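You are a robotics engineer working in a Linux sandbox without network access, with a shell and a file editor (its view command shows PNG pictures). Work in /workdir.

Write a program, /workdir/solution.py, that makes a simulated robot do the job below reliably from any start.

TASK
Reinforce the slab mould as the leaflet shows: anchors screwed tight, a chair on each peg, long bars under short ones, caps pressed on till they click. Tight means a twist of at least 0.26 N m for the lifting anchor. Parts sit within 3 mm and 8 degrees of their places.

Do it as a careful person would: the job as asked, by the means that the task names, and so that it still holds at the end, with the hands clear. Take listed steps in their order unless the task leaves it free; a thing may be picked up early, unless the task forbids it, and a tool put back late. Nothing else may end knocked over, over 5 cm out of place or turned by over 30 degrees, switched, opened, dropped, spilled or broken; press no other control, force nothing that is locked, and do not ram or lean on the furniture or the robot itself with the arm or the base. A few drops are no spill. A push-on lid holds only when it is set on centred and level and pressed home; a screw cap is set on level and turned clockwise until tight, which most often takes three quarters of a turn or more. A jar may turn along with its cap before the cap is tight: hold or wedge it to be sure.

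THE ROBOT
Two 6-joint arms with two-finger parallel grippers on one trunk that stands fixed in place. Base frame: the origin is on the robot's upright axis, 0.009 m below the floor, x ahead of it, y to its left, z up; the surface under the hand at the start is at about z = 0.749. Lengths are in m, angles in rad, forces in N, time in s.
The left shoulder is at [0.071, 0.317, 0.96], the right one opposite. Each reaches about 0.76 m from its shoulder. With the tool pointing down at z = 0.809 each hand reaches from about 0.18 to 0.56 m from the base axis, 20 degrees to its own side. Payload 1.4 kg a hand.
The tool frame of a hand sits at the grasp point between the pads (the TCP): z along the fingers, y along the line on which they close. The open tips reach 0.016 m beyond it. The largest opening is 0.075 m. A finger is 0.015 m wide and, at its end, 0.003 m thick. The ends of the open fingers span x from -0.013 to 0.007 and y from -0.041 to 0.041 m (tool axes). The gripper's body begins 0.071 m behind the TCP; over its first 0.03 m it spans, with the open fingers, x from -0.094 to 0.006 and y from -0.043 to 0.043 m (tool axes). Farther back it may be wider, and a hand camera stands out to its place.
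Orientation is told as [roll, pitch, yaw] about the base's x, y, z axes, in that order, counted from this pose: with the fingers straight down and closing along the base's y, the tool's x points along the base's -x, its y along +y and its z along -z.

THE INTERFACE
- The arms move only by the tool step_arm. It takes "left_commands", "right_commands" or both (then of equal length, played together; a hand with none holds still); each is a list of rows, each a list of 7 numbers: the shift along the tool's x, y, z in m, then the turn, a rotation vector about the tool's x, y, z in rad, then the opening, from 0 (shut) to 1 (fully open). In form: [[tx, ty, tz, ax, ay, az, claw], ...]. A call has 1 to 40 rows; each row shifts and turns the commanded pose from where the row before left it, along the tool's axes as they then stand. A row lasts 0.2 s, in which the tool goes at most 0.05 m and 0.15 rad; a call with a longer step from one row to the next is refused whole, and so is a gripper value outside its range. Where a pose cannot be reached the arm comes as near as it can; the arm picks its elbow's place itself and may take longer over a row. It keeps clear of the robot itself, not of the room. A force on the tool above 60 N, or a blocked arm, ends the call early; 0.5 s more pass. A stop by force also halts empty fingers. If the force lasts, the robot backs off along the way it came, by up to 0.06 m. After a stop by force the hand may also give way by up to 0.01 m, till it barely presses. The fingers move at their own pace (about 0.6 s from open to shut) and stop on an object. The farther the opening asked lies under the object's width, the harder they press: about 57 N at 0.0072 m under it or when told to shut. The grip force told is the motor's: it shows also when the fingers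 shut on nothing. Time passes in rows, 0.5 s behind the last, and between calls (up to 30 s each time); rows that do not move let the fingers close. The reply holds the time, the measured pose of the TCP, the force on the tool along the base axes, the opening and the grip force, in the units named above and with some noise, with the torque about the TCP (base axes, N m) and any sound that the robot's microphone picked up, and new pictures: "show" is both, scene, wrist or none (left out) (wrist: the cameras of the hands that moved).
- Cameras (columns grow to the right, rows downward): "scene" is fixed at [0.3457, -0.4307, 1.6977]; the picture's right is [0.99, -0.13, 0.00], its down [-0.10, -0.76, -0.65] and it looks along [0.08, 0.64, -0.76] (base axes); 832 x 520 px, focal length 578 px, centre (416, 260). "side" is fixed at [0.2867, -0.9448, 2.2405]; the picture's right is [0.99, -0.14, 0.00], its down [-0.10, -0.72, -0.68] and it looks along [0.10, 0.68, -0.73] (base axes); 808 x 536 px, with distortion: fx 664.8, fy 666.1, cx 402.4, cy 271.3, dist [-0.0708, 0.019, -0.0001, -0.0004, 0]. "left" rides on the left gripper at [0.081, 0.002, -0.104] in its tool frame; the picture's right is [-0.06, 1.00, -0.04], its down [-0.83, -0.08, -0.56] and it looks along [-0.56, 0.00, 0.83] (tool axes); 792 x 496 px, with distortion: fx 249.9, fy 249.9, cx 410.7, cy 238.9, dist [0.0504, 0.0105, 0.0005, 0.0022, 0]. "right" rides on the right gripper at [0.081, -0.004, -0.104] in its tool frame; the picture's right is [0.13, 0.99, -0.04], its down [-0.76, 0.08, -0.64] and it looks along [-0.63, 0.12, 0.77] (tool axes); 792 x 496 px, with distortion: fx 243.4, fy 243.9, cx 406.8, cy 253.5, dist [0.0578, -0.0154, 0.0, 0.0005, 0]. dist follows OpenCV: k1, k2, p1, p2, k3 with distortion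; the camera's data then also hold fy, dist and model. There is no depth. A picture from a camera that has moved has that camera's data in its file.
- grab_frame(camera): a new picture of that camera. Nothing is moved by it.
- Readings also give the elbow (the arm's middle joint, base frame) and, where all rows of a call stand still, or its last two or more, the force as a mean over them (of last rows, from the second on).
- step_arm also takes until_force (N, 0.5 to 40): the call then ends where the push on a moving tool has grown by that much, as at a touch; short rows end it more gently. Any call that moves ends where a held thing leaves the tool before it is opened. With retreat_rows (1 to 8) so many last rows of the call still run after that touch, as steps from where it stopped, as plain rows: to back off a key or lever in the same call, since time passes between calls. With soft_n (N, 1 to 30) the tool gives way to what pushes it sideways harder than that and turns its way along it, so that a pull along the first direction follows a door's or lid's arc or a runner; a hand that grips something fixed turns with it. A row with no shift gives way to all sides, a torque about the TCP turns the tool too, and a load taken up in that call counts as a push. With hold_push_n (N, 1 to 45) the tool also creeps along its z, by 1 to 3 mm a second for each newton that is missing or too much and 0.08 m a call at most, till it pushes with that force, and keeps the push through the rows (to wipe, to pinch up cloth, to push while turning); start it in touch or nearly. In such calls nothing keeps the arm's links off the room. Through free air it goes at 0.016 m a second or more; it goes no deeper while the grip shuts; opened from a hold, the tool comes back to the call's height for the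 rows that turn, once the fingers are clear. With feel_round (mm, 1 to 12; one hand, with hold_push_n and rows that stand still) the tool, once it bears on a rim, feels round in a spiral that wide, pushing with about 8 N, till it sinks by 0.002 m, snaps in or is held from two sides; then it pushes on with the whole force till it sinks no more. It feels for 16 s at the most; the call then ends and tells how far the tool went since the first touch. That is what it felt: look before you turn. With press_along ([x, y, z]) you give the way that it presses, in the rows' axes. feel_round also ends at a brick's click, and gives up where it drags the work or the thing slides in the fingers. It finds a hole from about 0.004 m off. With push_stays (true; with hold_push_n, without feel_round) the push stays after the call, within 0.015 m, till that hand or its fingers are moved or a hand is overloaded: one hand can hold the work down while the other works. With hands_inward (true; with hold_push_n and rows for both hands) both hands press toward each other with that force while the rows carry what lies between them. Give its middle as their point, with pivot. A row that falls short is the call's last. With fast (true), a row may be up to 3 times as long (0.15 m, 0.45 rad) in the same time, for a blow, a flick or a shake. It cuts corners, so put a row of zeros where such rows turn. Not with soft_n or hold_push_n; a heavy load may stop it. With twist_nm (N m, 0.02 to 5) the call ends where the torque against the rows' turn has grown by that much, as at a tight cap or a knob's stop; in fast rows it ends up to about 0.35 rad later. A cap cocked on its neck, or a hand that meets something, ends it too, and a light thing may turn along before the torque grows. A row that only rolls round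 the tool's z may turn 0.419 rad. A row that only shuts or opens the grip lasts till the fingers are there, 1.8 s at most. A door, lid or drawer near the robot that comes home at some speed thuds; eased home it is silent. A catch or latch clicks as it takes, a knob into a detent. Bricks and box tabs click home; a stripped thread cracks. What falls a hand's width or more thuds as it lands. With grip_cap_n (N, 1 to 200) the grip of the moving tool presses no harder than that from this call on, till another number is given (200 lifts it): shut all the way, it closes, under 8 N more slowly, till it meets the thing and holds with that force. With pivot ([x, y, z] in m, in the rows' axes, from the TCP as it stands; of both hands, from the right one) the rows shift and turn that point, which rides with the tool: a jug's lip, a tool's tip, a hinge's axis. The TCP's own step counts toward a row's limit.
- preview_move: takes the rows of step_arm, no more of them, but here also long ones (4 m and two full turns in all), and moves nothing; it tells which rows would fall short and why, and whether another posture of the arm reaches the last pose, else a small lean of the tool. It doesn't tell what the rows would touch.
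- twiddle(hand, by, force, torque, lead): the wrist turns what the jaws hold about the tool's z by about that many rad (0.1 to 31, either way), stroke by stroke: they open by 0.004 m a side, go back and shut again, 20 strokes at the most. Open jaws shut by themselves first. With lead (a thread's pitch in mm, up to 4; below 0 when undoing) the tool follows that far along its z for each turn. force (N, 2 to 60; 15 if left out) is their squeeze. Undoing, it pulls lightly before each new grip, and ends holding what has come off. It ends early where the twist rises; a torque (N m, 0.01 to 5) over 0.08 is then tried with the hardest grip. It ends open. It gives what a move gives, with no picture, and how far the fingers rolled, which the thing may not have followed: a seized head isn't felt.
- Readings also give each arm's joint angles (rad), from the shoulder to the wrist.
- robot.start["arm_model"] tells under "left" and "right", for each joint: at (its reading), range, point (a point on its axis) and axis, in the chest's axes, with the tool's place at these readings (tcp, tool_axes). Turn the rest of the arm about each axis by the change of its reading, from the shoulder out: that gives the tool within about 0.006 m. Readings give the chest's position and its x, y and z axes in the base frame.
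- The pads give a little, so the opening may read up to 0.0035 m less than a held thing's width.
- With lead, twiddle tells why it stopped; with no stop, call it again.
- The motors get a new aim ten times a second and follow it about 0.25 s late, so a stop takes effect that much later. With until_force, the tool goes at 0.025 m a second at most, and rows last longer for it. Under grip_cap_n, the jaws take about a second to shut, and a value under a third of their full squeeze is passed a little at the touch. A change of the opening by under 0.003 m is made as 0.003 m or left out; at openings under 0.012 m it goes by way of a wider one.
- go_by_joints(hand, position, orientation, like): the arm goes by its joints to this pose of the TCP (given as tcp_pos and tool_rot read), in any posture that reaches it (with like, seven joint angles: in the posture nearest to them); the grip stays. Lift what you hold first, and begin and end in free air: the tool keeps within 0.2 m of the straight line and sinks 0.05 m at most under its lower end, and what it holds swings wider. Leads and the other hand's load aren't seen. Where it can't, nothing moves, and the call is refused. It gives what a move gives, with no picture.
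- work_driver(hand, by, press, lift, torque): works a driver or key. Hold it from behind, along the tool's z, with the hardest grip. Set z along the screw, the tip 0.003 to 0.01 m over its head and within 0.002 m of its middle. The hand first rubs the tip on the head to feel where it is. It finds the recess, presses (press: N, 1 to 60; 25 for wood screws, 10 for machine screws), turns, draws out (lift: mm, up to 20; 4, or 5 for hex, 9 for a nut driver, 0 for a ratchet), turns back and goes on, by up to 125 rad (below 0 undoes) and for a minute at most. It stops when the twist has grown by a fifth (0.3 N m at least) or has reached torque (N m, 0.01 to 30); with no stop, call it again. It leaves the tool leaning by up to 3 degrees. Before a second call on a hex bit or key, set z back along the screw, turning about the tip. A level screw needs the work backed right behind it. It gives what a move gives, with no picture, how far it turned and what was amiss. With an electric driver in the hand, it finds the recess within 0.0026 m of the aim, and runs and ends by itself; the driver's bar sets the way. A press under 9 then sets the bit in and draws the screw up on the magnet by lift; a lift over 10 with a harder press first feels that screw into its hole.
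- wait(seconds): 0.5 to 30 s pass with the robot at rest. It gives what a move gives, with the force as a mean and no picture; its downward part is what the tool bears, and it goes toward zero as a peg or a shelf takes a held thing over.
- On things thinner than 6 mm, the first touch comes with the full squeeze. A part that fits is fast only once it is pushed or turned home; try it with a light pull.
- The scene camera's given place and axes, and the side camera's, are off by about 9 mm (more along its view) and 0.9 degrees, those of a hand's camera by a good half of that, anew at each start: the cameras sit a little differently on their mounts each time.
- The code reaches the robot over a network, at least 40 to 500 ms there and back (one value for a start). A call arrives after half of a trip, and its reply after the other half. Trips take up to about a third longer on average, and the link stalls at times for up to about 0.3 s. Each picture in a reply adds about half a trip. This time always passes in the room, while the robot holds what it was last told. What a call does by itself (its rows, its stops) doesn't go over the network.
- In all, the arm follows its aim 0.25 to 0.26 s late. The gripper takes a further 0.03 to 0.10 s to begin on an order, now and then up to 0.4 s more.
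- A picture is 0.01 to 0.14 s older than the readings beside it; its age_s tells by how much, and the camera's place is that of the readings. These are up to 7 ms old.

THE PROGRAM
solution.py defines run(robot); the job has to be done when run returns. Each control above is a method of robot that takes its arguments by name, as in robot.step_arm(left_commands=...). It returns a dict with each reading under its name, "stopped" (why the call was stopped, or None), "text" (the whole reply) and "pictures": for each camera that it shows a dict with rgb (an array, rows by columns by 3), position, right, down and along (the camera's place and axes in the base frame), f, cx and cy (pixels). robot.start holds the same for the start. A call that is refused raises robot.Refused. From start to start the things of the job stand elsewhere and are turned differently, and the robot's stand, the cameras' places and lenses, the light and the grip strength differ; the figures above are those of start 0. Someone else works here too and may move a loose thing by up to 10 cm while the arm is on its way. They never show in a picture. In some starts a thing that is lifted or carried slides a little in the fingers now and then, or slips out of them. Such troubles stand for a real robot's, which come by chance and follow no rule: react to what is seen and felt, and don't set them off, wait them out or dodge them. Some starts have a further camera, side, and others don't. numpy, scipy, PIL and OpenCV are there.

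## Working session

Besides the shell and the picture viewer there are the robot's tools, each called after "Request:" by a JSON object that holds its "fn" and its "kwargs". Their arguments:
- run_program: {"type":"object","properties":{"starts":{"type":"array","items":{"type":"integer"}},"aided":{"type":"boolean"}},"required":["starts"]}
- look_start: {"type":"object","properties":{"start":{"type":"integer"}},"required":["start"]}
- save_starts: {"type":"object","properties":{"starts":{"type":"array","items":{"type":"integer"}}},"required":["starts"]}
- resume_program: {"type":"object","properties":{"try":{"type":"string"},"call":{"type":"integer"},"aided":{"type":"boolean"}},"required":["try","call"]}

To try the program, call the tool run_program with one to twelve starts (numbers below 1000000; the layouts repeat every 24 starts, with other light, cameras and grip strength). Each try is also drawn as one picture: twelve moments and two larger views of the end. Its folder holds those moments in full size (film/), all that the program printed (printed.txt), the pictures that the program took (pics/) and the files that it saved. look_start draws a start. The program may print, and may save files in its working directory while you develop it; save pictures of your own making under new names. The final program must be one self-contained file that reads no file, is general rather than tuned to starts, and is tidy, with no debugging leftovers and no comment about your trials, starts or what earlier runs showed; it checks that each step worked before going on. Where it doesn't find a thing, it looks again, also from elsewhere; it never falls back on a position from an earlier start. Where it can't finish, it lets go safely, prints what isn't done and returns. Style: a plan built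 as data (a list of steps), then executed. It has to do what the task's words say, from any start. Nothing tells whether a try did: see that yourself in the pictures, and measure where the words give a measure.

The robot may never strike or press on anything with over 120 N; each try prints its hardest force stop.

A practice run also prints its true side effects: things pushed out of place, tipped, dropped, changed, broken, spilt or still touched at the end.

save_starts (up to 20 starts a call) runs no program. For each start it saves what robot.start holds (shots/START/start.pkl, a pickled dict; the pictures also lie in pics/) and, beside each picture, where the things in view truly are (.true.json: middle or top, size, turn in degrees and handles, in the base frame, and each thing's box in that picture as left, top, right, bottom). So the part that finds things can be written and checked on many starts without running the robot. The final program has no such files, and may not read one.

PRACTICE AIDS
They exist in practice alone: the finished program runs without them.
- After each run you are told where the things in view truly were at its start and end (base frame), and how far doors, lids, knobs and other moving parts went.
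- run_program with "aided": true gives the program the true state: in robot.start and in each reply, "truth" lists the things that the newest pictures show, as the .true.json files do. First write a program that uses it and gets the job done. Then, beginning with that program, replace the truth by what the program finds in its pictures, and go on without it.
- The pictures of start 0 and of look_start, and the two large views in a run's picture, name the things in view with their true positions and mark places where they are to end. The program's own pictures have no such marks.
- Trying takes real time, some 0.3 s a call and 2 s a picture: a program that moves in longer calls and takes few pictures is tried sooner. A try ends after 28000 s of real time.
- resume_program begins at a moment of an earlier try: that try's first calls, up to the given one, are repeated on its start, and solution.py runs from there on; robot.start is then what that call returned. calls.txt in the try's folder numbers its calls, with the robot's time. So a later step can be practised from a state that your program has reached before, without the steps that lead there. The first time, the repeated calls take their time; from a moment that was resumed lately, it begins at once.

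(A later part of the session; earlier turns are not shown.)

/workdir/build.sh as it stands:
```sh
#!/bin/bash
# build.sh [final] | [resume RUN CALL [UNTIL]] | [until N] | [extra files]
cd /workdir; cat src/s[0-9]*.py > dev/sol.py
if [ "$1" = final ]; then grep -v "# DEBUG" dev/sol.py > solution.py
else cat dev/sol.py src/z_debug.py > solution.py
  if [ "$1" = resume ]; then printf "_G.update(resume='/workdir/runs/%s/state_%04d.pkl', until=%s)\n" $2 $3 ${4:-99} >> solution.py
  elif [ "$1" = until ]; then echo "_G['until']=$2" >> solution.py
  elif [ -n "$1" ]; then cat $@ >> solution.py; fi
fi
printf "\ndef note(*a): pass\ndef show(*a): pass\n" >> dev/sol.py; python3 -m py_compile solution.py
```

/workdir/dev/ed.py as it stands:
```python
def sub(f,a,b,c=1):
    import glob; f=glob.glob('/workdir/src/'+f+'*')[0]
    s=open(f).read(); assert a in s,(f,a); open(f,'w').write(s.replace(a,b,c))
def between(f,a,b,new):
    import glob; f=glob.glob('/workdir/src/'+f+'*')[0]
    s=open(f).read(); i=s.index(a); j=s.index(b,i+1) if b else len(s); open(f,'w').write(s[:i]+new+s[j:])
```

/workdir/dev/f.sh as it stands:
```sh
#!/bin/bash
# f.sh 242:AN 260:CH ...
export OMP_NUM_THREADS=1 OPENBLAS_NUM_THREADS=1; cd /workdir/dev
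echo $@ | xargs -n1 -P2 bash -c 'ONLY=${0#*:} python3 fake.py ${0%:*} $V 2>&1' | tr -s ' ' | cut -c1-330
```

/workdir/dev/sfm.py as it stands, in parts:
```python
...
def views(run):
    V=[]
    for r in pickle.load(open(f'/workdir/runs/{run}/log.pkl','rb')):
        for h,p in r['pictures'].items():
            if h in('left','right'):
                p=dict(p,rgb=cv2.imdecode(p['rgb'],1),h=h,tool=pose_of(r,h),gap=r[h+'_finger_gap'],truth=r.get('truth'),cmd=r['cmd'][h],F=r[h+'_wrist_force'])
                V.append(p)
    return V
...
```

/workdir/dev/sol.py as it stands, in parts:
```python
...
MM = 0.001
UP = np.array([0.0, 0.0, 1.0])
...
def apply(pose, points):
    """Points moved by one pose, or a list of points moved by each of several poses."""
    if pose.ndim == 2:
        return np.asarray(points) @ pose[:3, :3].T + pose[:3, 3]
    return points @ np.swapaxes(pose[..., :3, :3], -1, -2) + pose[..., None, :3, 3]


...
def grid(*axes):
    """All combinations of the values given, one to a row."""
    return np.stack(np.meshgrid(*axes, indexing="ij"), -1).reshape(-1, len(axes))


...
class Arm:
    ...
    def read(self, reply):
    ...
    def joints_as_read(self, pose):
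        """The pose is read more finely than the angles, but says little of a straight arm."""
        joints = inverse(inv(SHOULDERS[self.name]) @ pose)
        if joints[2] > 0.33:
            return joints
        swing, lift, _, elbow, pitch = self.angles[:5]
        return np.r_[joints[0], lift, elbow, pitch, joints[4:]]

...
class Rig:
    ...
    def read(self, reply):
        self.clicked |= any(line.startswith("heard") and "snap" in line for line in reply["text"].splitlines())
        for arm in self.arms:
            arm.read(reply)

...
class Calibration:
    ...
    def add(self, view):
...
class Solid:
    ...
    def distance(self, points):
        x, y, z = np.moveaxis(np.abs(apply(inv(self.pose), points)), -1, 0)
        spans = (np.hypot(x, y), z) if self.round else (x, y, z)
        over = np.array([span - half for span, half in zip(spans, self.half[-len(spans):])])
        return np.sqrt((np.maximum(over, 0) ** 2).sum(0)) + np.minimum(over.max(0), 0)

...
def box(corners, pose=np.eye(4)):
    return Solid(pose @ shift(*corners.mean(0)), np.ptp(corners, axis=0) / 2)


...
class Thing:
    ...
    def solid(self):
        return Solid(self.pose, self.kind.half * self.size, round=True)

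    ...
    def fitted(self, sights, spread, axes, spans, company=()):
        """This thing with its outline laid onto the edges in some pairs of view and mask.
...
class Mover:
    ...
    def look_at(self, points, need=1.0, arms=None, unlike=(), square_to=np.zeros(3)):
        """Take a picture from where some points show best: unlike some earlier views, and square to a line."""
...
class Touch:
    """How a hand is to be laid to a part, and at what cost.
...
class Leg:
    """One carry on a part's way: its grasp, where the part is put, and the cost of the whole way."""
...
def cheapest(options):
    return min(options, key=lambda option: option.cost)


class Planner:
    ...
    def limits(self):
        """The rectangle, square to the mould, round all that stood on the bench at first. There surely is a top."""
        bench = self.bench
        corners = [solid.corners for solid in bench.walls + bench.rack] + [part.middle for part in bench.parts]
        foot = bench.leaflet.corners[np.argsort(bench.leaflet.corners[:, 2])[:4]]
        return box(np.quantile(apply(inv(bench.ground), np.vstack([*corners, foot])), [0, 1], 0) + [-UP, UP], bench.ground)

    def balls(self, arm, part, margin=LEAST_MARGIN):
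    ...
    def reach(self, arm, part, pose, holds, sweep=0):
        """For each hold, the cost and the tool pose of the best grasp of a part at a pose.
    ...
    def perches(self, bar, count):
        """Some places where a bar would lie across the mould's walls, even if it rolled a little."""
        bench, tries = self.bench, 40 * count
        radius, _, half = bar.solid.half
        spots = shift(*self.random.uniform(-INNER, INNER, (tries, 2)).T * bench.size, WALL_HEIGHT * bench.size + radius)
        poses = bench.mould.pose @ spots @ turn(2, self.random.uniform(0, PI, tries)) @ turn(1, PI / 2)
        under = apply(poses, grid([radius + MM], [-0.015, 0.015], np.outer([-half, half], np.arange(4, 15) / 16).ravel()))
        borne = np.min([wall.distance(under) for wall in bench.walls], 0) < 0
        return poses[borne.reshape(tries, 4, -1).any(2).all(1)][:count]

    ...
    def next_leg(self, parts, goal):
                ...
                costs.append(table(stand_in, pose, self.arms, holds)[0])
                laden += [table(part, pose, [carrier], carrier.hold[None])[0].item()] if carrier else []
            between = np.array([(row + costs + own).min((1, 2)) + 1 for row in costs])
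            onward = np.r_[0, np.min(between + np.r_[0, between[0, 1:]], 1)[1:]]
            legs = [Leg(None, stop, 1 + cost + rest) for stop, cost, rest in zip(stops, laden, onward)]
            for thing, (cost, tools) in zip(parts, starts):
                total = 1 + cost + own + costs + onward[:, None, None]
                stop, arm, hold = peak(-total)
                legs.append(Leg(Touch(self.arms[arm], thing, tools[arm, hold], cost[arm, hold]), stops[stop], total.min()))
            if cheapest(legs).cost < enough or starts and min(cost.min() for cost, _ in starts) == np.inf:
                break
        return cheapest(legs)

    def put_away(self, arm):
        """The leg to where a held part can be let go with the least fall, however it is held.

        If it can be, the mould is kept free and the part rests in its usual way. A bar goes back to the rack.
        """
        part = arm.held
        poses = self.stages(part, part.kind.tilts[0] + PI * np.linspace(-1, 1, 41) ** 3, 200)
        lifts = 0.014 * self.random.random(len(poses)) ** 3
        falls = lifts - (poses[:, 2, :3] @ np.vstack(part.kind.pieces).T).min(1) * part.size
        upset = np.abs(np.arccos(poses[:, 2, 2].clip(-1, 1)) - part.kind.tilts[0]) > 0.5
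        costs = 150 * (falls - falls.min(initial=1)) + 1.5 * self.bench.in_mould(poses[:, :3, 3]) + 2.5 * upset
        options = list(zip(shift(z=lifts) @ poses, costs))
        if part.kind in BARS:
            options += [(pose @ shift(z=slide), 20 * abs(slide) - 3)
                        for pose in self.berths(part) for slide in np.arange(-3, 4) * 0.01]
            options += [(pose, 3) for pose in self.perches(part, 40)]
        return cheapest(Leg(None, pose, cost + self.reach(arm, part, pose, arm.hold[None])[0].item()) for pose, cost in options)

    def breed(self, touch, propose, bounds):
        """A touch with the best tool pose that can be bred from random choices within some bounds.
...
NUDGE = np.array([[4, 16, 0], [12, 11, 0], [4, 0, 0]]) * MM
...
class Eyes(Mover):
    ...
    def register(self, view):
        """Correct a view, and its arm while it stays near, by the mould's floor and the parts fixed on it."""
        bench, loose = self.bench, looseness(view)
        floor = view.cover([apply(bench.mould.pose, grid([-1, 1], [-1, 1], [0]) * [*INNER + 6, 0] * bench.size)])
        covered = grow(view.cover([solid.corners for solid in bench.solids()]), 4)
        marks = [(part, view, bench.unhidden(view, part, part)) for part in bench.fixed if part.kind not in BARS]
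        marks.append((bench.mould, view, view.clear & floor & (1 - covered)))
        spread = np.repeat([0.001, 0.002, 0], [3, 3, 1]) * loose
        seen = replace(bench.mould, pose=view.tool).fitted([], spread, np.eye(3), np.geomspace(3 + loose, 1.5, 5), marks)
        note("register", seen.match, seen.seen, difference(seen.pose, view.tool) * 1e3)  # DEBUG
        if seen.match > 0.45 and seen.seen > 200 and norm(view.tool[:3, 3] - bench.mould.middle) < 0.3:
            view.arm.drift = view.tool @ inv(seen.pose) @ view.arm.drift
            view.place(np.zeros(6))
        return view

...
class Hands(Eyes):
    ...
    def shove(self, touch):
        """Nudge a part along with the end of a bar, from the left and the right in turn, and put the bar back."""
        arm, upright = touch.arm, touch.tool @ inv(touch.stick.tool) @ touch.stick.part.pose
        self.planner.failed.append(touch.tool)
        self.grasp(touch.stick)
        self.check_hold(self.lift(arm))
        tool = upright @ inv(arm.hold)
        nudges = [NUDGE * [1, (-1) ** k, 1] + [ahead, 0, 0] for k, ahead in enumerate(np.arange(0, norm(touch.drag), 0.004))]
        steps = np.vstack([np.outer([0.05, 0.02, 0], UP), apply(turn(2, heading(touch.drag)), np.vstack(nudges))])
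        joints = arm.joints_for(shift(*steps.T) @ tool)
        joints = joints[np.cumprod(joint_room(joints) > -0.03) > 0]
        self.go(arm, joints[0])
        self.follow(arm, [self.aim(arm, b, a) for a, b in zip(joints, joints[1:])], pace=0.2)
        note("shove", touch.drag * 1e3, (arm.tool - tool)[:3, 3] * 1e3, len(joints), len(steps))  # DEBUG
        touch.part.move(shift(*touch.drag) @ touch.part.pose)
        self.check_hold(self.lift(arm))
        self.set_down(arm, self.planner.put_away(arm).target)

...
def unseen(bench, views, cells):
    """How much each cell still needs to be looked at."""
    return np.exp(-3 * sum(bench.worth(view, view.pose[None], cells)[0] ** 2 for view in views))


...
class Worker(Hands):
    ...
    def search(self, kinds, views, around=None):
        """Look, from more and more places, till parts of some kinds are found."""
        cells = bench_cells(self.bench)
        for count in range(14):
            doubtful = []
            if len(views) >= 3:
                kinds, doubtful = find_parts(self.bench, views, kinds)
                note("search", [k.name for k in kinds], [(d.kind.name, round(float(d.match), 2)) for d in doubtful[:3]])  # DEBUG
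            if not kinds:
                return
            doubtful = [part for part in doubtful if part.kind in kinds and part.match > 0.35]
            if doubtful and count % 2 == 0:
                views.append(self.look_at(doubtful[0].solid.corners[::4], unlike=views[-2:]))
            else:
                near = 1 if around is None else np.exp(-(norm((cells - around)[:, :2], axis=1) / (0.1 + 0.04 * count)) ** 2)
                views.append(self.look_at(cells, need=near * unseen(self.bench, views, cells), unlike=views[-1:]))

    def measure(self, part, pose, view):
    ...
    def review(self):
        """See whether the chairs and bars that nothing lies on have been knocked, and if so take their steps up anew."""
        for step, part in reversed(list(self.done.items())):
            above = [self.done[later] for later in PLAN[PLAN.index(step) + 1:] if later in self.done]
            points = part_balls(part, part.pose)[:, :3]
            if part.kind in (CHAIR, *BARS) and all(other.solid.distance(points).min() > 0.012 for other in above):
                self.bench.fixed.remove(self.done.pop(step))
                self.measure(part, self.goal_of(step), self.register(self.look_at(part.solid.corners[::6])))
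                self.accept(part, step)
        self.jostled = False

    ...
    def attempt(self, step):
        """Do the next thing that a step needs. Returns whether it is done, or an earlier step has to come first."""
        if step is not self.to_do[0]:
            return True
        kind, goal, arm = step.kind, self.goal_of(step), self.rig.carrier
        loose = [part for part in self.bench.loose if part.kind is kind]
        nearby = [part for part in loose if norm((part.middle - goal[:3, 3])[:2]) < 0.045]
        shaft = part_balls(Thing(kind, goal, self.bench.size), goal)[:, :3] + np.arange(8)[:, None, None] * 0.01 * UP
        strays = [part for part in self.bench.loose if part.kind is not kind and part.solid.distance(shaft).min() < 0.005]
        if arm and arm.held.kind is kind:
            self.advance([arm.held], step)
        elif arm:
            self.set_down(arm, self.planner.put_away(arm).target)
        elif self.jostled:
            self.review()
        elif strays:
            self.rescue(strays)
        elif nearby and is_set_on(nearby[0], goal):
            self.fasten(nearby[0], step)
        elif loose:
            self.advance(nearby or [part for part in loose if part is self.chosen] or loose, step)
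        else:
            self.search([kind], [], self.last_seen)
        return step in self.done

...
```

```bash
cd /workdir; sed -n 75,152p src/s7_moving.py; cat > dev/unused.py <<'E'
import ast,re,collections
src=''.join(l for l in open('/workdir/dev/sol.py') if '# DEBUG' not in l); t=ast.parse(src)
use=collections.Counter([n.id for n in ast.walk(t) if isinstance(n,ast.Name) and isinstance(n.ctx,ast.Load)]+[n.attr for n in ast.walk(t) if isinstance(n,ast.Attribute) and isinstance(n.ctx,ast.Load)])
D=set()
for n in ast.walk(t):
    if isinstance(n,(ast.FunctionDef,ast.ClassDef)): D.add(n.name)
    if isinstance(n,ast.alias): D.add(n.asname or n.name)
    if isinstance(n,ast.Name) and isinstance(n.ctx,ast.Store): D.add(n.id)
    if isinstance(n,ast.Attribute) and isinstance(n.ctx,ast.Store): D.add(n.attr)
print([d for d in D if not use[d]])
for f in ast.walk(t):
    if isinstance(f,ast.FunctionDef):
        L={n.id for n in ast.walk(f) if isinstance(n,ast.Name) and isinstance(n.ctx,ast.Load)}
        u=[a for a in {n.id for n in ast.walk(f) if isinstance(n,ast.Name) and isinstance(n.ctx,ast.Store)}|{a.arg for a in f.args.args} if a not in L and a not in('_','self')]
        if u: print(f.name,u)
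E
python3 dev/unused.py
```

```text
                break
        if not tried or min(tried)[0] > 0.012:
            raise Trouble("no free way was found for the hand")
        return min(tried)[2]

    def way_up(self, arm, joints):
        """A joint path from a posture to one in which hand and load are above everything."""
        pose, balls = arm.pose_at(joints), self.balls(arm)
        level = self.bench.height + (FLOOR_HEIGHT + WALL_HEIGHT) * self.bench.size + FREE_AIR

        def lowest(poses):
            return (apply(poses, balls[:, :3])[..., 2] - balls[:, 3]).min(-1)

        if lowest(pose) > level and self.room(arm, joints[None])[0] > FREE_AIR:
            return [joints]
        outward = turn(2, joints[0])[:3, :3]
        boldness = np.linspace(0, 1.5, 300)[:, None]
        steps = self.random.normal([-0.05, 0, 0.03, 0, -0.15, 0], [0.07, 0.05, 0.03, 0.1, 0.25, 0.1], (300, 6))
        steps = (steps * boldness) @ block_diag(outward, outward).T + np.eye(6)[2] * (level + 0.01 - lowest(pose))
        poses = np.array([nudged(pose, step) for step in steps])
        ends = arm.joints_for(poses)
        ends = ends[(joint_room(ends) > 0.02) & (lowest(poses) > level)]
        return self.roomiest(arm, [[joints, end] for end in ends[self.room(arm, ends) > FREE_AIR][:80]])

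    def route(self, arm, goal):
        rise, fall = self.way_up(arm, arm.links), self.way_up(arm, goal)
        a, b = rise[-1], fall[-1]
        high = np.r_[(a + b)[0] / 2, 0.3, 1.2, 1.4, 0, (a + b)[5] / 2]
        vias = (a + b) / 2 + np.linspace(0.2, 1.2, 40)[:, None] * (self.random.normal(high, 0.2, (40, 6)) - (a + b) / 2)
        over = self.roomiest(arm, [[a, b]] + [[a, via, b] for via in vias[joint_room(vias) > 0.02]])
        return rise[1:] + over[1:] + fall[-2::-1]

    def park(self, arms):
        for arm in arms:
            if np.abs(arm.links - PARKED[arm.name]).max() > 0.1:
                self.follow(arm, self.route(arm, PARKED[arm.name]))

    def go(self, arm, goal, look=False):
        """Take an arm to some joint angles, with the other arm parked."""
        self.park([other for other in self.rig.arms if other is not arm])
        self.rig.command(arm, arm.command)
        arm.drift, arm.bias = np.eye(4), np.zeros(6)
        return self.follow(arm, self.route(arm, goal), look=look)

    def follow(self, arm, path, pace=0.7, **options):
        stop, views = self.rig.play({arm: path}, pace, **options)
        if arm.held and arm.gap < 0.003:
            raise Lost(arm.held)
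        if stop:
            raise Trouble(f"the {arm.name} hand was stopped: {stop}")
        return views

    def look_at(self, points, need=1.0, arms=None, unlike=(), square_to=np.zeros(3)):
        """Take a picture from where some points show best: unlike some earlier views, and square to a line."""
        options = []
        for arm in arms or self.rig.arms:
            joints = self.random.uniform([-0.6, -0.3, 0.5, 0.6, -0.5, -1.9], [0.6, 1.3, 2.4, 1.5, 0.5, 1.9], (4000, 6))
            aims = self.random.choice(points, len(joints), p=None if np.isscalar(need) else need / need.sum())
            joints[:, 0] = np.clip(joints[:, 0] + heading(aims - arm.base[:3, 3]), -1.3, 1.3)
            poses = arm.pose_at(joints)
            fair = (np.abs(poses[:, 2, 3] - self.bench.height - 0.2) < 0.1) & (poses[:, 2, 2] < -0.55)
            joints, cameras = joints[fair][:700], poses[fair][:700] @ arm.mount
            merit = (self.bench.worth(arm.lens, cameras, points) * need).sum(1)
            sides = unit(cameras[:, :3, 3] - points.mean(0))
            for view in unlike:
                merit *= np.minimum(norm(sides - unit(view.eye - points.mean(0)), axis=1) / 0.7, 1)
            merit *= (1 - 0.04 * np.abs(joints - arm.links).max(1)) / (1 + (4 * sides @ square_to) ** 2)
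            options += [(merit[k], arm, joints[k]) for k in np.argsort(-merit)[:150]]
        for _, arm, joints in sorted(options, key=lambda option: -option[0]):
            tool, hand = arm.pose_at(joints[None]), hand_balls(arm, 0, FULL_GAP)
            height = (apply(tool, hand[:, :3])[..., 2] - hand[:, 3]).min() - self.bench.height
            room = min(self.bench.clearance(tool, hand), arm_room(self.bench, arm, joints[None], tool, hand))
            if min(room, height - 0.05) > FREE_AIR:
                arm.opening = FULL_GAP
                return self.go(arm, joints, look=True)[0]
        raise Trouble("no place to look from was found")


['note', 'wrap', 'run', '__str__', '_']
joints_as_read ['swing']
```

```bash
cd /workdir/dev; grep -n "def wrap" -A4 ../src/*.py; python3 - <<'E'
from ed import *
import re
f='/workdir/src/s1_geometry.py'; s=open(f).read(); s=re.sub(r'def wrap\(.*?\n\n\n','',s,flags=re.S); open(f,'w').write(s)
sub('s2','swing, lift, _, elbow, pitch = self.angles[:5]','_, lift, _, elbow, pitch = self.angles[:5]')
sub('s8a','''        return box(np.quantile(apply(inv(bench.ground), np.vstack([*corners, foot])), [0, 1], 0) + [-UP, UP], bench.ground)
''','''        bounds = np.quantile(apply(inv(bench.ground), np.vstack([*corners, foot])), [0, 1], 0)
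        return box(bounds + [-UP, UP], bench.ground)
''')
sub('s8a','''        under = apply(poses, grid([radius + MM], [-0.015, 0.015], np.outer([-half, half], np.arange(4, 15) / 16).ravel()))
''','''        along = np.outer([-half, half], np.arange(4, 15) / 16).ravel()
        under = apply(poses, grid([radius + MM], [-0.015, 0.015], along))
''')
sub('s8a','''                legs.append(Leg(Touch(self.arms[arm], thing, tools[arm, hold], cost[arm, hold]), stops[stop], total.min()))
''','''                grasp = Touch(self.arms[arm], thing, tools[arm, hold], cost[arm, hold])
                legs.append(Leg(grasp, stops[stop], total.min()))
''')
sub('s8a','''        return cheapest(Leg(None, pose, cost + self.reach(arm, part, pose, arm.hold[None])[0].item()) for pose, cost in options)
''','''        return cheapest(Leg(None, pose, cost + self.reach(arm, part, pose, arm.hold[None])[0].item())
                        for pose, cost in options)
''')
sub('s8b','''        spread = np.repeat([0.001, 0.002, 0], [3, 3, 1]) * loose
        seen = replace(bench.mould, pose=view.tool).fitted([], spread, np.eye(3), np.geomspace(3 + loose, 1.5, 5), marks)
''','''        spread, spans = np.repeat([0.001, 0.002, 0], [3, 3, 1]) * loose, np.geomspace(3 + loose, 1.5, 5)
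        seen = replace(bench.mould, pose=view.tool).fitted([], spread, np.eye(3), spans, marks)
''')
sub('s8b','''        nudges = [NUDGE * [1, (-1) ** k, 1] + [ahead, 0, 0] for k, ahead in enumerate(np.arange(0, norm(touch.drag), 0.004))]
''','''        nudges = [NUDGE * [1, (-1) ** k, 1] + [ahead, 0, 0]
                  for k, ahead in enumerate(np.arange(0, norm(touch.drag), 0.004))]
''')
sub('s9','''                near = 1 if around is None else np.exp(-(norm((cells - around)[:, :2], axis=1) / (0.1 + 0.04 * count)) ** 2)
                views.append(self.look_at(cells, need=near * unseen(self.bench, views, cells), unlike=views[-1:]))
''','''                away = 0 if around is None else norm((cells - around)[:, :2], axis=1) / (0.1 + 0.04 * count)
                need = np.exp(-away ** 2) * unseen(self.bench, views, cells)
                views.append(self.look_at(cells, need=need, unlike=views[-1:]))
''')
sub('s9','have been knocked, and if so take their steps up anew.','have been knocked; if so, take their steps up anew.')
sub('s9','''        strays = [part for part in self.bench.loose if part.kind is not kind and part.solid.distance(shaft).min() < 0.005]
''','''        strays = [part for part in self.bench.loose
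                  if part.kind is not kind and part.solid.distance(shaft).min() < 0.005]
''')
E
cd ..; ./build.sh; python3 dev/unused.py;  grep -v "# DEBUG" dev/sol.py | awk 'length>120'; sed -n '/# ----.*calibr/,/^class Calib/p' dev/sol.py | head -30; grep -n "#" dev/sol.py | grep -v "DEBUG\|# ------"; dev/f.sh 246:ANCHLOSHCA 2>&1 | tail -3
```

```text
../src/s1_geometry.py:87:def wrap(angle, period=2 * PI):
../src/s1_geometry.py-88-    return (angle + period / 2) % period - period / 2
../src/s1_geometry.py-89-
../src/s1_geometry.py-90-
../src/s1_geometry.py-91-def heading(vector):
['__str__', '_', 'run', 'note']
# ---------------------------------------------------------------------------- calibration

SURVEY = np.array([(0.0, 0.0, 1.7, 1.44, 0.0, 0.0), (0.75, 0.5, 1.1, 1.35, 0.0, 0.3),
                   (0.7, 0.95, 0.45, 1.45, 0.0, -0.6), (0.5, 0.8, 0.7, 1.3, 0.25, -1.6),
                   (0.9, 0.05, 1.7, 1.35, -0.2, 1.5), (0.1, 0.5, 1.1, 1.35, 0.0, 1.7),
                   (-0.1, 0.35, 1.6, 1.4, 0.1, -1.0), (-0.75, 0.5, 1.1, 1.35, 0.0, -0.3),
                   (-0.7, 0.95, 0.45, 1.45, 0.0, 0.6), (-0.5, 0.8, 0.7, 1.3, -0.25, 1.6),
                   (-0.9, 0.05, 1.7, 1.35, 0.2, -1.5)])
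WORKING_AREA = inverse(shift([0.35, 0.22, 0.42, 0.3, 0.3], [0, 0, 0, -0.2, 0.2], -0.08) @ turn(1, PI))
READING_SPREAD = np.array([1, 3, 3, 4, 4]) * 1e-3
OFFSET_SPREAD = np.array([10, 12, 12, 50, 50, 60]) * 1e-3
SKEW_SPREAD = np.array([12, 6, 5, 15, 25, 20]) * 1e-3
MOUNT_SPREAD = np.array([5, 5, 5, 15, 15, 15]) * 1e-3
SAG_SPREAD = np.array([1, 5, 15, 30, 50, 1]) * 1e-3
SLACK_SPREAD = np.array([0.4, 0.4, 0.4, 1.2, 1.2, 1.2]) * 1e-3


def finger_edges(gap):
    """Curves along the fingers that the camera sees against the background, with their sides."""
    z = np.arange(14.0, -57, -1)
    thick = np.interp(-z, [-15, -10, -5, 0, 5, 10, 20, 30, 40, 50, 57],
                      [2.62, 3.51, 4.31, 5.08, 5.93, 6.52, 10.05, 14.08, 17.96, 21.77, 23.53])
    outer = np.c_[np.interp(-z, [-16, 60], [6.7, 8.6]), thick, z]
    z = np.arange(13.0, -20, -1)
    back = np.interp(-z, [-14, -8, 0, 10, 20], [-7.4, -13.0, -19.5, -25.7, -32.3])
    inner = np.c_[back, np.full_like(z, 0.13), z]
    tip = grid([6.5], np.linspace(0.5, 1.5, 4), [16])
    return [(curve, side * sense) for line, sense in ((outer, 1), (inner, -1), (tip, 1))
            for curve, side in zip(both_fingers(line * MM, gap), (-1, 1))]

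34:# A fit or a choice that is left with nothing to go by counts as a mishap too.
246 AN r5l1 r5l3l1 CH l2 r2 r3l2 r2 r2 r3l1 LO l3 l3 SH l1 l1 l2 CA l2 l2 l2 l2 r2 r3l2 | calls 557 looks 146 (-0.0001, 'anchor grasp settle servo') 41 s
```

Request:
{"fn": "run_program", "kwargs": {"starts": [393,394,395,396,397,398,399,400]}}

```text
start 393: the program ran to its end; ended at 1665 s after 777 calls; force stops 0; side effects: none; picture: runs/042_start393/film.png
truly, at the start (base frame, m): bar chair middle [0.563, -0.29, 0.769], turned 69.0 degrees; bar chair middle [0.564, -0.373, 0.769], turned 158.0 degrees; bar chair middle [0.337, -0.567, 0.769], turned -120.0 degrees; bar chair middle [0.271, -0.472, 0.769], turned -10.0 degrees; bar chair middle [0.534, -0.503, 0.769], turned -47.0 degrees; bar chair middle [0.44, -0.579, 0.769], turned -115.0 degrees; short ribbed bar middle [0.405, 0.151, 0.766], turned -92.0 degrees; short ribbed bar middle [0.403, 0.112, 0.766], turned -92.0 degrees; short ribbed bar middle [0.402, 0.071, 0.766], turned -92.0 degrees; long ribbed bar middle [0.4, 0.03, 0.766], turned -92.0 degrees; long ribbed bar middle [0.399, -0.011, 0.766], turned -92.0 degrees; chair cap middle [0.311, -0.619, 0.753], turned 157.0 degrees; chair cap middle [0.655, -0.571, 0.753], turned -173.0 degrees; chair cap middle [0.56, -0.585, 0.753], turned -10.0 degrees; chair cap middle [0.498, -0.637, 0.753], turned 114.0 degrees; chair cap middle [0.227, -0.609, 0.753], turned -136.0 degrees
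truly, at the end (base frame, m): bar chair middle [0.328, -0.257, 0.79], turned 88.0 degrees; bar chair middle [0.324, -0.37, 0.79], turned 177.0 degrees; bar chair middle [0.447, -0.375, 0.79], turned -92.0 degrees; bar chair middle [0.332, -0.146, 0.79], turned 88.0 degrees; bar chair middle [0.456, -0.149, 0.79], turned -3.0 degrees; bar chair middle [0.451, -0.263, 0.79], turned 178.0 degrees; short ribbed bar middle [0.39, -0.26, 0.801], turned -93.0 degrees; short ribbed bar middle [0.387, -0.374, 0.801], turned -92.0 degrees; short ribbed bar middle [0.395, -0.147, 0.801], turned -92.0 degrees; long ribbed bar middle [0.328, -0.258, 0.791], turned 178.0 degrees; long ribbed bar middle [0.451, -0.262, 0.791], turned -2.0 degrees; chair cap middle [0.451, -0.263, 0.816], turned -166.0 degrees; chair cap middle [0.332, -0.146, 0.816], turned -117.0 degrees; chair cap middle [0.324, -0.37, 0.816], turned 32.0 degrees; chair cap middle [0.328, -0.257, 0.816], turned 48.0 degrees; chair cap middle [0.447, -0.375, 0.816], turned 44.0 degrees

start 394: the program ran to its end; ended at 2111 s after 946 calls; force stops 0; side effects: none; picture: runs/042_start394/film.png
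truly, at the start (base frame, m): bar chair middle [0.587, -0.092, 0.761], turned -123.0 degrees; bar chair middle [0.691, -0.235, 0.761], turned -152.0 degrees; bar chair middle [0.534, -0.18, 0.761], turned 110.0 degrees; bar chair middle [0.51, -0.402, 0.761], turned -21.0 degrees; bar chair middle [0.268, -0.155, 0.761], turned 79.0 degrees; bar chair middle [0.64, -0.372, 0.761], turned -77.0 degrees; short ribbed bar middle [0.402, 0.482, 0.758], turned -90.0 degrees; short ribbed bar middle [0.402, 0.443, 0.758], turned -90.0 degrees; short ribbed bar middle [0.402, 0.404, 0.758], turned -90.0 degrees; long ribbed bar middle [0.402, 0.364, 0.758], turned -90.0 degrees; long ribbed bar middle [0.402, 0.325, 0.758], turned -90.0 degrees; chair cap middle [0.211, -0.036, 0.746], turned -106.0 degrees; chair cap middle [0.565, -0.012, 0.746], turned -86.0 degrees; chair cap middle [0.21, -0.143, 0.746], turned 177.0 degrees; chair cap middle [0.404, -0.193, 0.746], turned -13.0 degrees; chair cap middle [0.34, -0.181, 0.746], turned -121.0 degrees
truly, at the end (base frame, m): bar chair middle [0.345, -0.035, 0.781], turned -1.0 degrees; bar chair middle [0.344, 0.18, 0.781], turned -180.0 degrees; bar chair middle [0.462, 0.181, 0.781], turned 91.0 degrees; bar chair middle [0.462, -0.035, 0.781], turned 90.0 degrees; bar chair middle [0.461, 0.073, 0.781], turned 90.0 degrees; bar chair middle [0.344, 0.072, 0.781], turned -89.0 degrees; short ribbed bar middle [0.401, -0.035, 0.792], turned -90.0 degrees; short ribbed bar middle [0.404, 0.073, 0.792], turned -90.0 degrees; short ribbed bar middle [0.404, 0.18, 0.792], turned -90.0 degrees; long ribbed bar middle [0.461, 0.073, 0.783], turned -180.0 degrees; long ribbed bar middle [0.344, 0.073, 0.783], turned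 -180.0 degrees; chair cap middle [0.345, -0.035, 0.806], turned -24.0 degrees; chair cap middle [0.344, 0.18, 0.806], turned -77.0 degrees; chair cap middle [0.344, 0.072, 0.806], turned 168.0 degrees; chair cap middle [0.462, -0.035, 0.806], turned 132.0 degrees; chair cap middle [0.461, 0.073, 0.806], turned -86.0 degrees

start 395: the program ran to its end; ended at 2055 s after 904 calls; force stops 0; side effects: none; picture: runs/042_start395/film.png
truly, at the start (base frame, m): bar chair middle [0.549, -0.068, 0.769], turned -14.0 degrees; bar chair middle [0.406, -0.127, 0.769], turned -136.0 degrees; bar chair middle [0.416, -0.214, 0.769], turned 180.0 degrees; bar chair middle [0.255, -0.025, 0.769], turned 110.0 degrees; bar chair middle [0.613, 0.138, 0.769], turned -142.0 degrees; bar chair middle [0.313, -0.199, 0.769], turned -160.0 degrees; short ribbed bar middle [0.524, 0.587, 0.752], turned 94.0 degrees; short ribbed bar middle [0.459, 0.522, 0.767], turned -93.0 degrees; short ribbed bar middle [0.457, 0.482, 0.767], turned -93.0 degrees; long ribbed bar middle [0.459, 0.429, 0.767], turned -92.0 degrees; long ribbed bar middle [0.391, 0.352, 0.752], turned -92.0 degrees; chair cap middle [0.276, -0.11, 0.755], turned -163.0 degrees; chair cap middle [0.536, -0.29, 0.755], turned 1.0 degrees; chair cap middle [0.353, -0.078, 0.755], turned 15.0 degrees; chair cap middle [0.33, -0.342, 0.755], turned 167.0 degrees; chair cap middle [0.253, 0.054, 0.755], turned -92.0 degrees
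truly, at the end (base frame, m): bar chair middle [0.376, 0.054, 0.789], turned -3.0 degrees; bar chair middle [0.496, 0.151, 0.789], turned 176.0 degrees; bar chair middle [0.382, 0.156, 0.789], turned -93.0 degrees; bar chair middle [0.501, 0.254, 0.789], turned 177.0 degrees; bar chair middle [0.388, 0.26, 0.789], turned 177.0 degrees; bar chair middle [0.489, 0.047, 0.789], turned 177.0 degrees; short ribbed bar middle [0.444, 0.257, 0.8], turned 87.0 degrees; short ribbed bar middle [0.435, 0.051, 0.8], turned -93.0 degrees; short ribbed bar middle [0.441, 0.154, 0.8], turned -93.0 degrees; long ribbed bar middle [0.495, 0.151, 0.791], turned 177.0 degrees; long ribbed bar middle [0.382, 0.156, 0.791], turned 177.0 degrees; chair cap middle [0.489, 0.047, 0.813], turned 165.0 degrees; chair cap middle [0.376, 0.054, 0.813], turned 87.0 degrees; chair cap middle [0.496, 0.151, 0.813], turned 163.0 degrees; chair cap middle [0.382, 0.156, 0.813], turned -81.0 degrees; chair cap middle [0.501, 0.254, 0.813], turned -4.0 degrees

start 396: the program ran to its end; ended at 1847 s after 869 calls; force stops 0; side effects: none; picture: runs/042_start396/film.png
truly, at the start (base frame, m): bar chair middle [0.667, -0.289, 0.756], turned 13.0 degrees; bar chair middle [0.319, -0.373, 0.756], turned 144.0 degrees; bar chair middle [0.455, -0.242, 0.756], turned -105.0 degrees; bar chair middle [0.591, -0.033, 0.756], turned -130.0 degrees; bar chair middle [0.572, -0.178, 0.756], turned -149.0 degrees; bar chair middle [0.436, -0.455, 0.756], turned -59.0 degrees; short ribbed bar middle [0.429, 0.441, 0.753], turned -93.0 degrees; short ribbed bar middle [0.427, 0.4, 0.753], turned -93.0 degrees; short ribbed bar middle [0.424, 0.357, 0.753], turned -93.0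 degrees; long ribbed bar middle [0.422, 0.315, 0.753], turned -93.0 degrees; long ribbed bar middle [0.42, 0.272, 0.753], turned -93.0 degrees; chair cap middle [0.354, -0.309, 0.739], turned -9.0 degrees; chair cap middle [0.305, -0.509, 0.739], turned 133.0 degrees; chair cap middle [0.397, -0.227, 0.739], turned 135.0 degrees; chair cap middle [0.198, -0.252, 0.739], turned 162.0 degrees; chair cap middle [0.311, -0.267, 0.739], turned -56.0 degrees
truly, at the end (base frame, m): bar chair middle [0.476, 0.14, 0.778], turned 87.0 degrees; bar chair middle [0.47, 0.023, 0.778], turned 177.0 degrees; bar chair middle [0.342, 0.03, 0.778], turned -4.0 degrees; bar chair middle [0.348, 0.147, 0.778], turned -3.0 degrees; bar chair middle [0.335, -0.087, 0.778], turned -93.0 degrees; bar chair middle [0.463, -0.094, 0.778], turned 87.0 degrees; short ribbed bar middle [0.4, -0.091, 0.79], turned -93.0 degrees; short ribbed bar middle [0.407, 0.026, 0.79], turned -94.0 degrees; short ribbed bar middle [0.414, 0.144, 0.79], turned -93.0 degrees; long ribbed bar middle [0.469, 0.024, 0.78], turned -3.0 degrees; long ribbed bar middle [0.342, 0.03, 0.78], turned 177.0 degrees; chair cap middle [0.463, -0.094, 0.805], turned 157.0 degrees; chair cap middle [0.342, 0.03, 0.805], turned -72.0 degrees; chair cap middle [0.476, 0.14, 0.805], turned 99.0 degrees; chair cap middle [0.348, 0.147, 0.805], turned 95.0 degrees; chair cap middle [0.47, 0.023, 0.805], turned -133.0 degrees

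start 397: the simulator could not run this start; take another

start 398: the program ran to its end; ended at 2294 s after 889 calls; force stops 0; side effects: none; picture: runs/042_start398/film.png
truly, at the start (base frame, m): bar chair middle [0.65, -0.016, 0.771], turned 157.0 degrees; bar chair middle [0.425, -0.349, 0.771], turned -170.0 degrees; bar chair middle [0.428, -0.281, 0.771], turned -158.0 degrees; bar chair middle [0.364, -0.154, 0.771], turned -128.0 degrees; bar chair middle [0.297, -0.184, 0.771], turned 83.0 degrees; bar chair middle [0.641, -0.101, 0.771], turned -65.0 degrees; short ribbed bar middle [0.53, 0.464, 0.769], turned -102.0 degrees; short ribbed bar middle [0.522, 0.426, 0.769], turned -102.0 degrees; short ribbed bar middle [0.514, 0.387, 0.769], turned -102.0 degrees; long ribbed bar middle [0.506, 0.347, 0.769], turned -102.0 degrees; long ribbed bar middle [0.497, 0.308, 0.769], turned -102.0 degrees; chair cap middle [0.631, -0.226, 0.756], turned 89.0 degrees; chair cap middle [0.24, -0.344, 0.756], turned 63.0 degrees; chair cap middle [0.575, -0.143, 0.756], turned 56.0 degrees; chair cap middle [0.496, -0.288, 0.756], turned -79.0 degrees; chair cap middle [0.259, -0.25, 0.756], turned 100.0 degrees
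truly, at the end (base frame, m): bar chair middle [0.409, 0.184, 0.793], turned 79.0 degrees; bar chair middle [0.387, 0.075, 0.793], turned -101.0 degrees; bar chair middle [0.483, -0.059, 0.793], turned -102.0 degrees; bar chair middle [0.528, 0.159, 0.793], turned -101.0 degrees; bar chair middle [0.506, 0.051, 0.793], turned 79.0 degrees; bar chair middle [0.366, -0.034, 0.793], turned -11.0 degrees; short ribbed bar middle [0.423, -0.046, 0.804], turned -102.0 degrees; short ribbed bar middle [0.447, 0.063, 0.804], turned -102.0 degrees; short ribbed bar middle [0.469, 0.172, 0.804], turned -102.0 degrees; long ribbed bar middle [0.388, 0.074, 0.794], turned -11.0 degrees; long ribbed bar middle [0.506, 0.05, 0.794], turned -12.0 degrees; chair cap middle [0.528, 0.159, 0.818], turned 133.0 degrees; chair cap middle [0.483, -0.059, 0.818], turned 49.0 degrees; chair cap middle [0.409, 0.184, 0.818], turned -7.0 degrees; chair cap middle [0.387, 0.075, 0.818], turned 113.0 degrees; chair cap middle [0.506, 0.051, 0.818], turned 103.0 degrees

start 399: the program ran to its end; ended at 2139 s after 884 calls; force stops 0; side effects: none; picture: runs/042_start399/film.png
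truly, at the start (base frame, m): bar chair middle [0.53, -0.033, 0.761], turned -99.0 degrees; bar chair middle [0.37, -0.147, 0.761], turned 105.0 degrees; bar chair middle [0.462, -0.187, 0.761], turned -179.0 degrees; bar chair middle [0.585, -0.117, 0.761], turned 104.0 degrees; bar chair middle [0.45, 0.035, 0.761], turned -24.0 degrees; bar chair middle [0.44, -0.065, 0.761], turned 99.0 degrees; short ribbed bar middle [0.339, 0.658, 0.758], turned -81.0 degrees; short ribbed bar middle [0.345, 0.618, 0.758], turned -81.0 degrees; short ribbed bar middle [0.352, 0.579, 0.758], turned -81.0 degrees; long ribbed bar middle [0.358, 0.539, 0.758], turned -81.0 degrees; long ribbed bar middle [0.364, 0.5, 0.758], turned -81.0 degrees; chair cap middle [0.673, -0.02, 0.745], turned -158.0 degrees; chair cap middle [0.262, 0.051, 0.745], turned 80.0 degrees; chair cap middle [0.289, -0.028, 0.745], turned -145.0 degrees; chair cap middle [0.256, 0.121, 0.745], turned 157.0 degrees; chair cap middle [0.348, -0.064, 0.745], turned -73.0 degrees
truly, at the end (base frame, m): bar chair middle [0.446, 0.37, 0.782], turned -172.0 degrees; bar chair middle [0.48, 0.152, 0.782], turned -171.0 degrees; bar chair middle [0.361, 0.133, 0.782], turned -171.0 degrees; bar chair middle [0.327, 0.35, 0.782], turned 8.0 degrees; bar chair middle [0.345, 0.242, 0.782], turned 99.0 degrees; bar chair middle [0.463, 0.262, 0.782], turned 9.0 degrees; short ribbed bar middle [0.421, 0.143, 0.793], turned -81.0 degrees; short ribbed bar middle [0.406, 0.253, 0.793], turned -81.0 degrees; short ribbed bar middle [0.388, 0.36, 0.793], turned -81.0 degrees; long ribbed bar middle [0.345, 0.242, 0.783], turned -171.0 degrees; long ribbed bar middle [0.463, 0.262, 0.783], turned -171.0 degrees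; chair cap middle [0.361, 0.133, 0.807], turned -127.0 degrees; chair cap middle [0.345, 0.242, 0.807], turned 169.0 degrees; chair cap middle [0.463, 0.262, 0.807], turned 80.0 degrees; chair cap middle [0.327, 0.35, 0.807], turned -130.0 degrees; chair cap middle [0.48, 0.152, 0.807], turned -30.0 degrees

start 400: the program ran to its end; ended at 1952 s after 952 calls; force stops 0; side effects: none; picture: runs/042_start400/film.png
truly, at the start (base frame, m): bar chair middle [0.321, -0.107, 0.77], turned -174.0 degrees; bar chair middle [0.422, -0.271, 0.77], turned -104.0 degrees; bar chair middle [0.573, -0.186, 0.77], turned -77.0 degrees; bar chair middle [0.354, -0.048, 0.77], turned -74.0 degrees; bar chair middle [0.592, -0.005, 0.77], turned 124.0 degrees; bar chair middle [0.28, -0.053, 0.77], turned -161.0 degrees; short ribbed bar middle [0.319, 0.602, 0.767], turned -78.0 degrees; short ribbed bar middle [0.328, 0.561, 0.767], turned -78.0 degrees; short ribbed bar middle [0.337, 0.521, 0.767], turned -78.0 degrees; long ribbed bar middle [0.345, 0.48, 0.767], turned -78.0 degrees; long ribbed bar middle [0.354, 0.44, 0.767], turned -78.0 degrees; chair cap middle [0.539, -0.306, 0.754], turned -172.0 degrees; chair cap middle [0.723, -0.065, 0.754], turned -46.0 degrees; chair cap middle [0.603, -0.133, 0.754], turned -98.0 degrees; chair cap middle [0.585, 0.2, 0.754], turned -77.0 degrees; chair cap middle [0.529, -0.098, 0.754], turned -83.0 degrees
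truly, at the end (base frame, m): bar chair middle [0.467, 0.211, 0.791], turned 102.0 degrees; bar chair middle [0.345, 0.184, 0.791], turned 11.0 degrees; bar chair middle [0.369, 0.073, 0.791], turned -79.0 degrees; bar chair middle [0.443, 0.321, 0.791], turned -79.0 degrees; bar chair middle [0.321, 0.295, 0.791], turned 100.0 degrees; bar chair middle [0.491, 0.099, 0.791], turned 12.0 degrees; short ribbed bar middle [0.43, 0.087, 0.803], turned -78.0 degrees; short ribbed bar middle [0.407, 0.197, 0.803], turned -78.0 degrees; short ribbed bar middle [0.383, 0.308, 0.803], turned -78.0 degrees; long ribbed bar middle [0.468, 0.21, 0.793], turned -168.0 degrees; long ribbed bar middle [0.345, 0.184, 0.793], turned -168.0 degrees; chair cap middle [0.443, 0.321, 0.817], turned -14.0 degrees; chair cap middle [0.321, 0.295, 0.817], turned 9.0 degrees; chair cap middle [0.345, 0.184, 0.817], turned -88.0 degrees; chair cap middle [0.369, 0.073, 0.817], turned -143.0 degrees; chair cap middle [0.491, 0.099, 0.817], turned 8.0 degrees
```

```bash
cd /workdir && ls runs | tail -12 && for r in runs/042_*; do echo "== $r"; wc -c $r/printed.txt; grep -E "TROUBLE|ODD|CRASH|AWAY" $r/notes.txt | head -8; done; cat build.sh
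```

```text
040_start368
040_start371
040_start378
041_start371
042_start393
042_start394
042_start395
042_start396
042_start397
042_start398
042_start399
042_start400
== runs/042_start393
0 runs/042_start393/printed.txt
68 TROUBLE the anchor is not where it was 
163 ODD 1.03 right [0.609 -0.439 0.758] [-0.195 1.2 0.869 0.765 -0.154 -0.177] [0 0 0]
196 TROUBLE the anchor has slid in the fingers 
== runs/042_start394
0 runs/042_start394/printed.txt
319 TROUBLE the chair is not where it was 
767 TROUBLE the cap has slid in the fingers 
815 TROUBLE the cap does not go into its seat 
== runs/042_start395
0 runs/042_start395/printed.txt
515 ODD 2.57 left [0.419 0.36 0.751] [0.2 0.8 1.6 0.8 -0.1 0.2] [0 0 0]
627 ODD 1.97 left [0.521 0.587 0.75] [0.574 1.1 0.938 0.911 -0.056 0.559] [0 0 0]
== runs/042_start396
0 runs/042_start396/printed.txt
151 ODD 0.72 right [0.318 -0.199 0.746] [0.1 0.7 2.0 0.6 0.3 0.4] [0 0 0]
179 TROUBLE the anchor is held so that it can't be put there 
412 TROUBLE the fingers don't get round the chair 
442 ODD 2.01 right [0.59 -0.033 0.754] [0.49 1.2 0.768 0.681 -0.215 0.453] [0 0 0]
737 TROUBLE the cap is not where it was 
== runs/042_start397
436 runs/042_start397/printed.txt
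94 ODD 2.40 left [0.225 0.2 0.755] [-0.4 0.0 2.9 -0.2 -0.4 0.8] [0 0 0]
130 TROUBLE the anchor is not where it was 
283 ODD inf left [0.595 0.177 0.755] [-0.1 1.0 1.1 0.7 0.1 -1.7] [0 0 0]
283 TROUBLE no way was found to get at the anchor 
283 ODD inf left [0.595 0.177 0.755] [-0.1 1.0 1.1 0.7 0.0 -1.7] [0 0 0]
283 TROUBLE no way was found to get at the anchor 
283 ODD inf left [0.595 0.177 0.755] [-0.288 1.2 0.788 0.938 -0.05 1.3] [0 0 0]
283 TROUBLE no way was found to get at the anchor 
== runs/042_start398
0 runs/042_start398/printed.txt
68 TROUBLE the anchor has slid in the fingers 
72 TROUBLE the anchor has slid in the fingers 
177 ODD 0.40 right [0.445 -0.183 0.761] [0.2 0.6 2.1 0.2 0.2 -0.4] [0 0 0]
189 TROUBLE the anchor is not where it was 
195 ODD 0.39 right [0.44 -0.186 0.761] [0.2 0.6 2.0 0.2 0.2 -0.5] [0 0 0]
606 TROUBLE the short bar is not where it was 
681 TROUBLE the cap is not where it was 
826 ODD 2.21 right [0.576 -0.144 0.754] [0.254 1.2 0.752 0.971 -0.08 0.838] [0 0 0]
== runs/042_start399
0 runs/042_start399/printed.txt
187 ODD 1.19 left [0.617 0.133 0.751] [-0.336 1.2 0.89 0.592 0.206 -0.362] [0 0 0]
735 ODD 0.98 left [0.262 0.053 0.744] [-1.1 0.7 1.8 0.7 0.2 0.8] [0 0 0]
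746 TROUBLE the cap has slid in the fingers 
779 ODD 1.11 right [0.674 -0.018 0.744] [0.422 1.3 0.813 0.112 0.154 -0.11] [0 0 0]
== runs/042_start400
0 runs/042_start400/printed.txt
171 ODD 3.12 left [0.736 0.006 0.76] [-0.426 1.4 0.598 0.131 -0.05 0.362] [0 0 0]
186 AWAY 1.66 [0.763 -0.613 -0.204 0.45 -0.183 0.767]
205 TROUBLE the anchor is not where it was 
801 ODD 2.18 left [0.585 0.201 0.752] [-0.167 1.2 0.689 0.999 0.026 -0.435] [0 0 0]
811 TROUBLE the left hand can't reach its pose 
#!/bin/bash
# build.sh [final] | [resume RUN CALL [UNTIL]] | [until N] | [extra files]
cd /workdir; cat src/s[0-9]*.py > dev/sol.py
if [ "$1" = final ]; then grep -v "# DEBUG" dev/sol.py > solution.py
else cat dev/sol.py src/z_debug.py > solution.py
  if [ "$1" = resume ]; then printf "_G.update(resume='/workdir/runs/%s/state_%04d.pkl', until=%s)\n" $2 $3 ${4:-99} >> solution.py
  elif [ "$1" = until ]; then echo "_G['until']=$2" >> solution.py
  elif [ -n "$1" ]; then cat $@ >> solution.py; fi
fi
printf "\ndef note(*a): pass\ndef show(*a): pass\n" >> dev/sol.py; python3 -m py_compile solution.py
```

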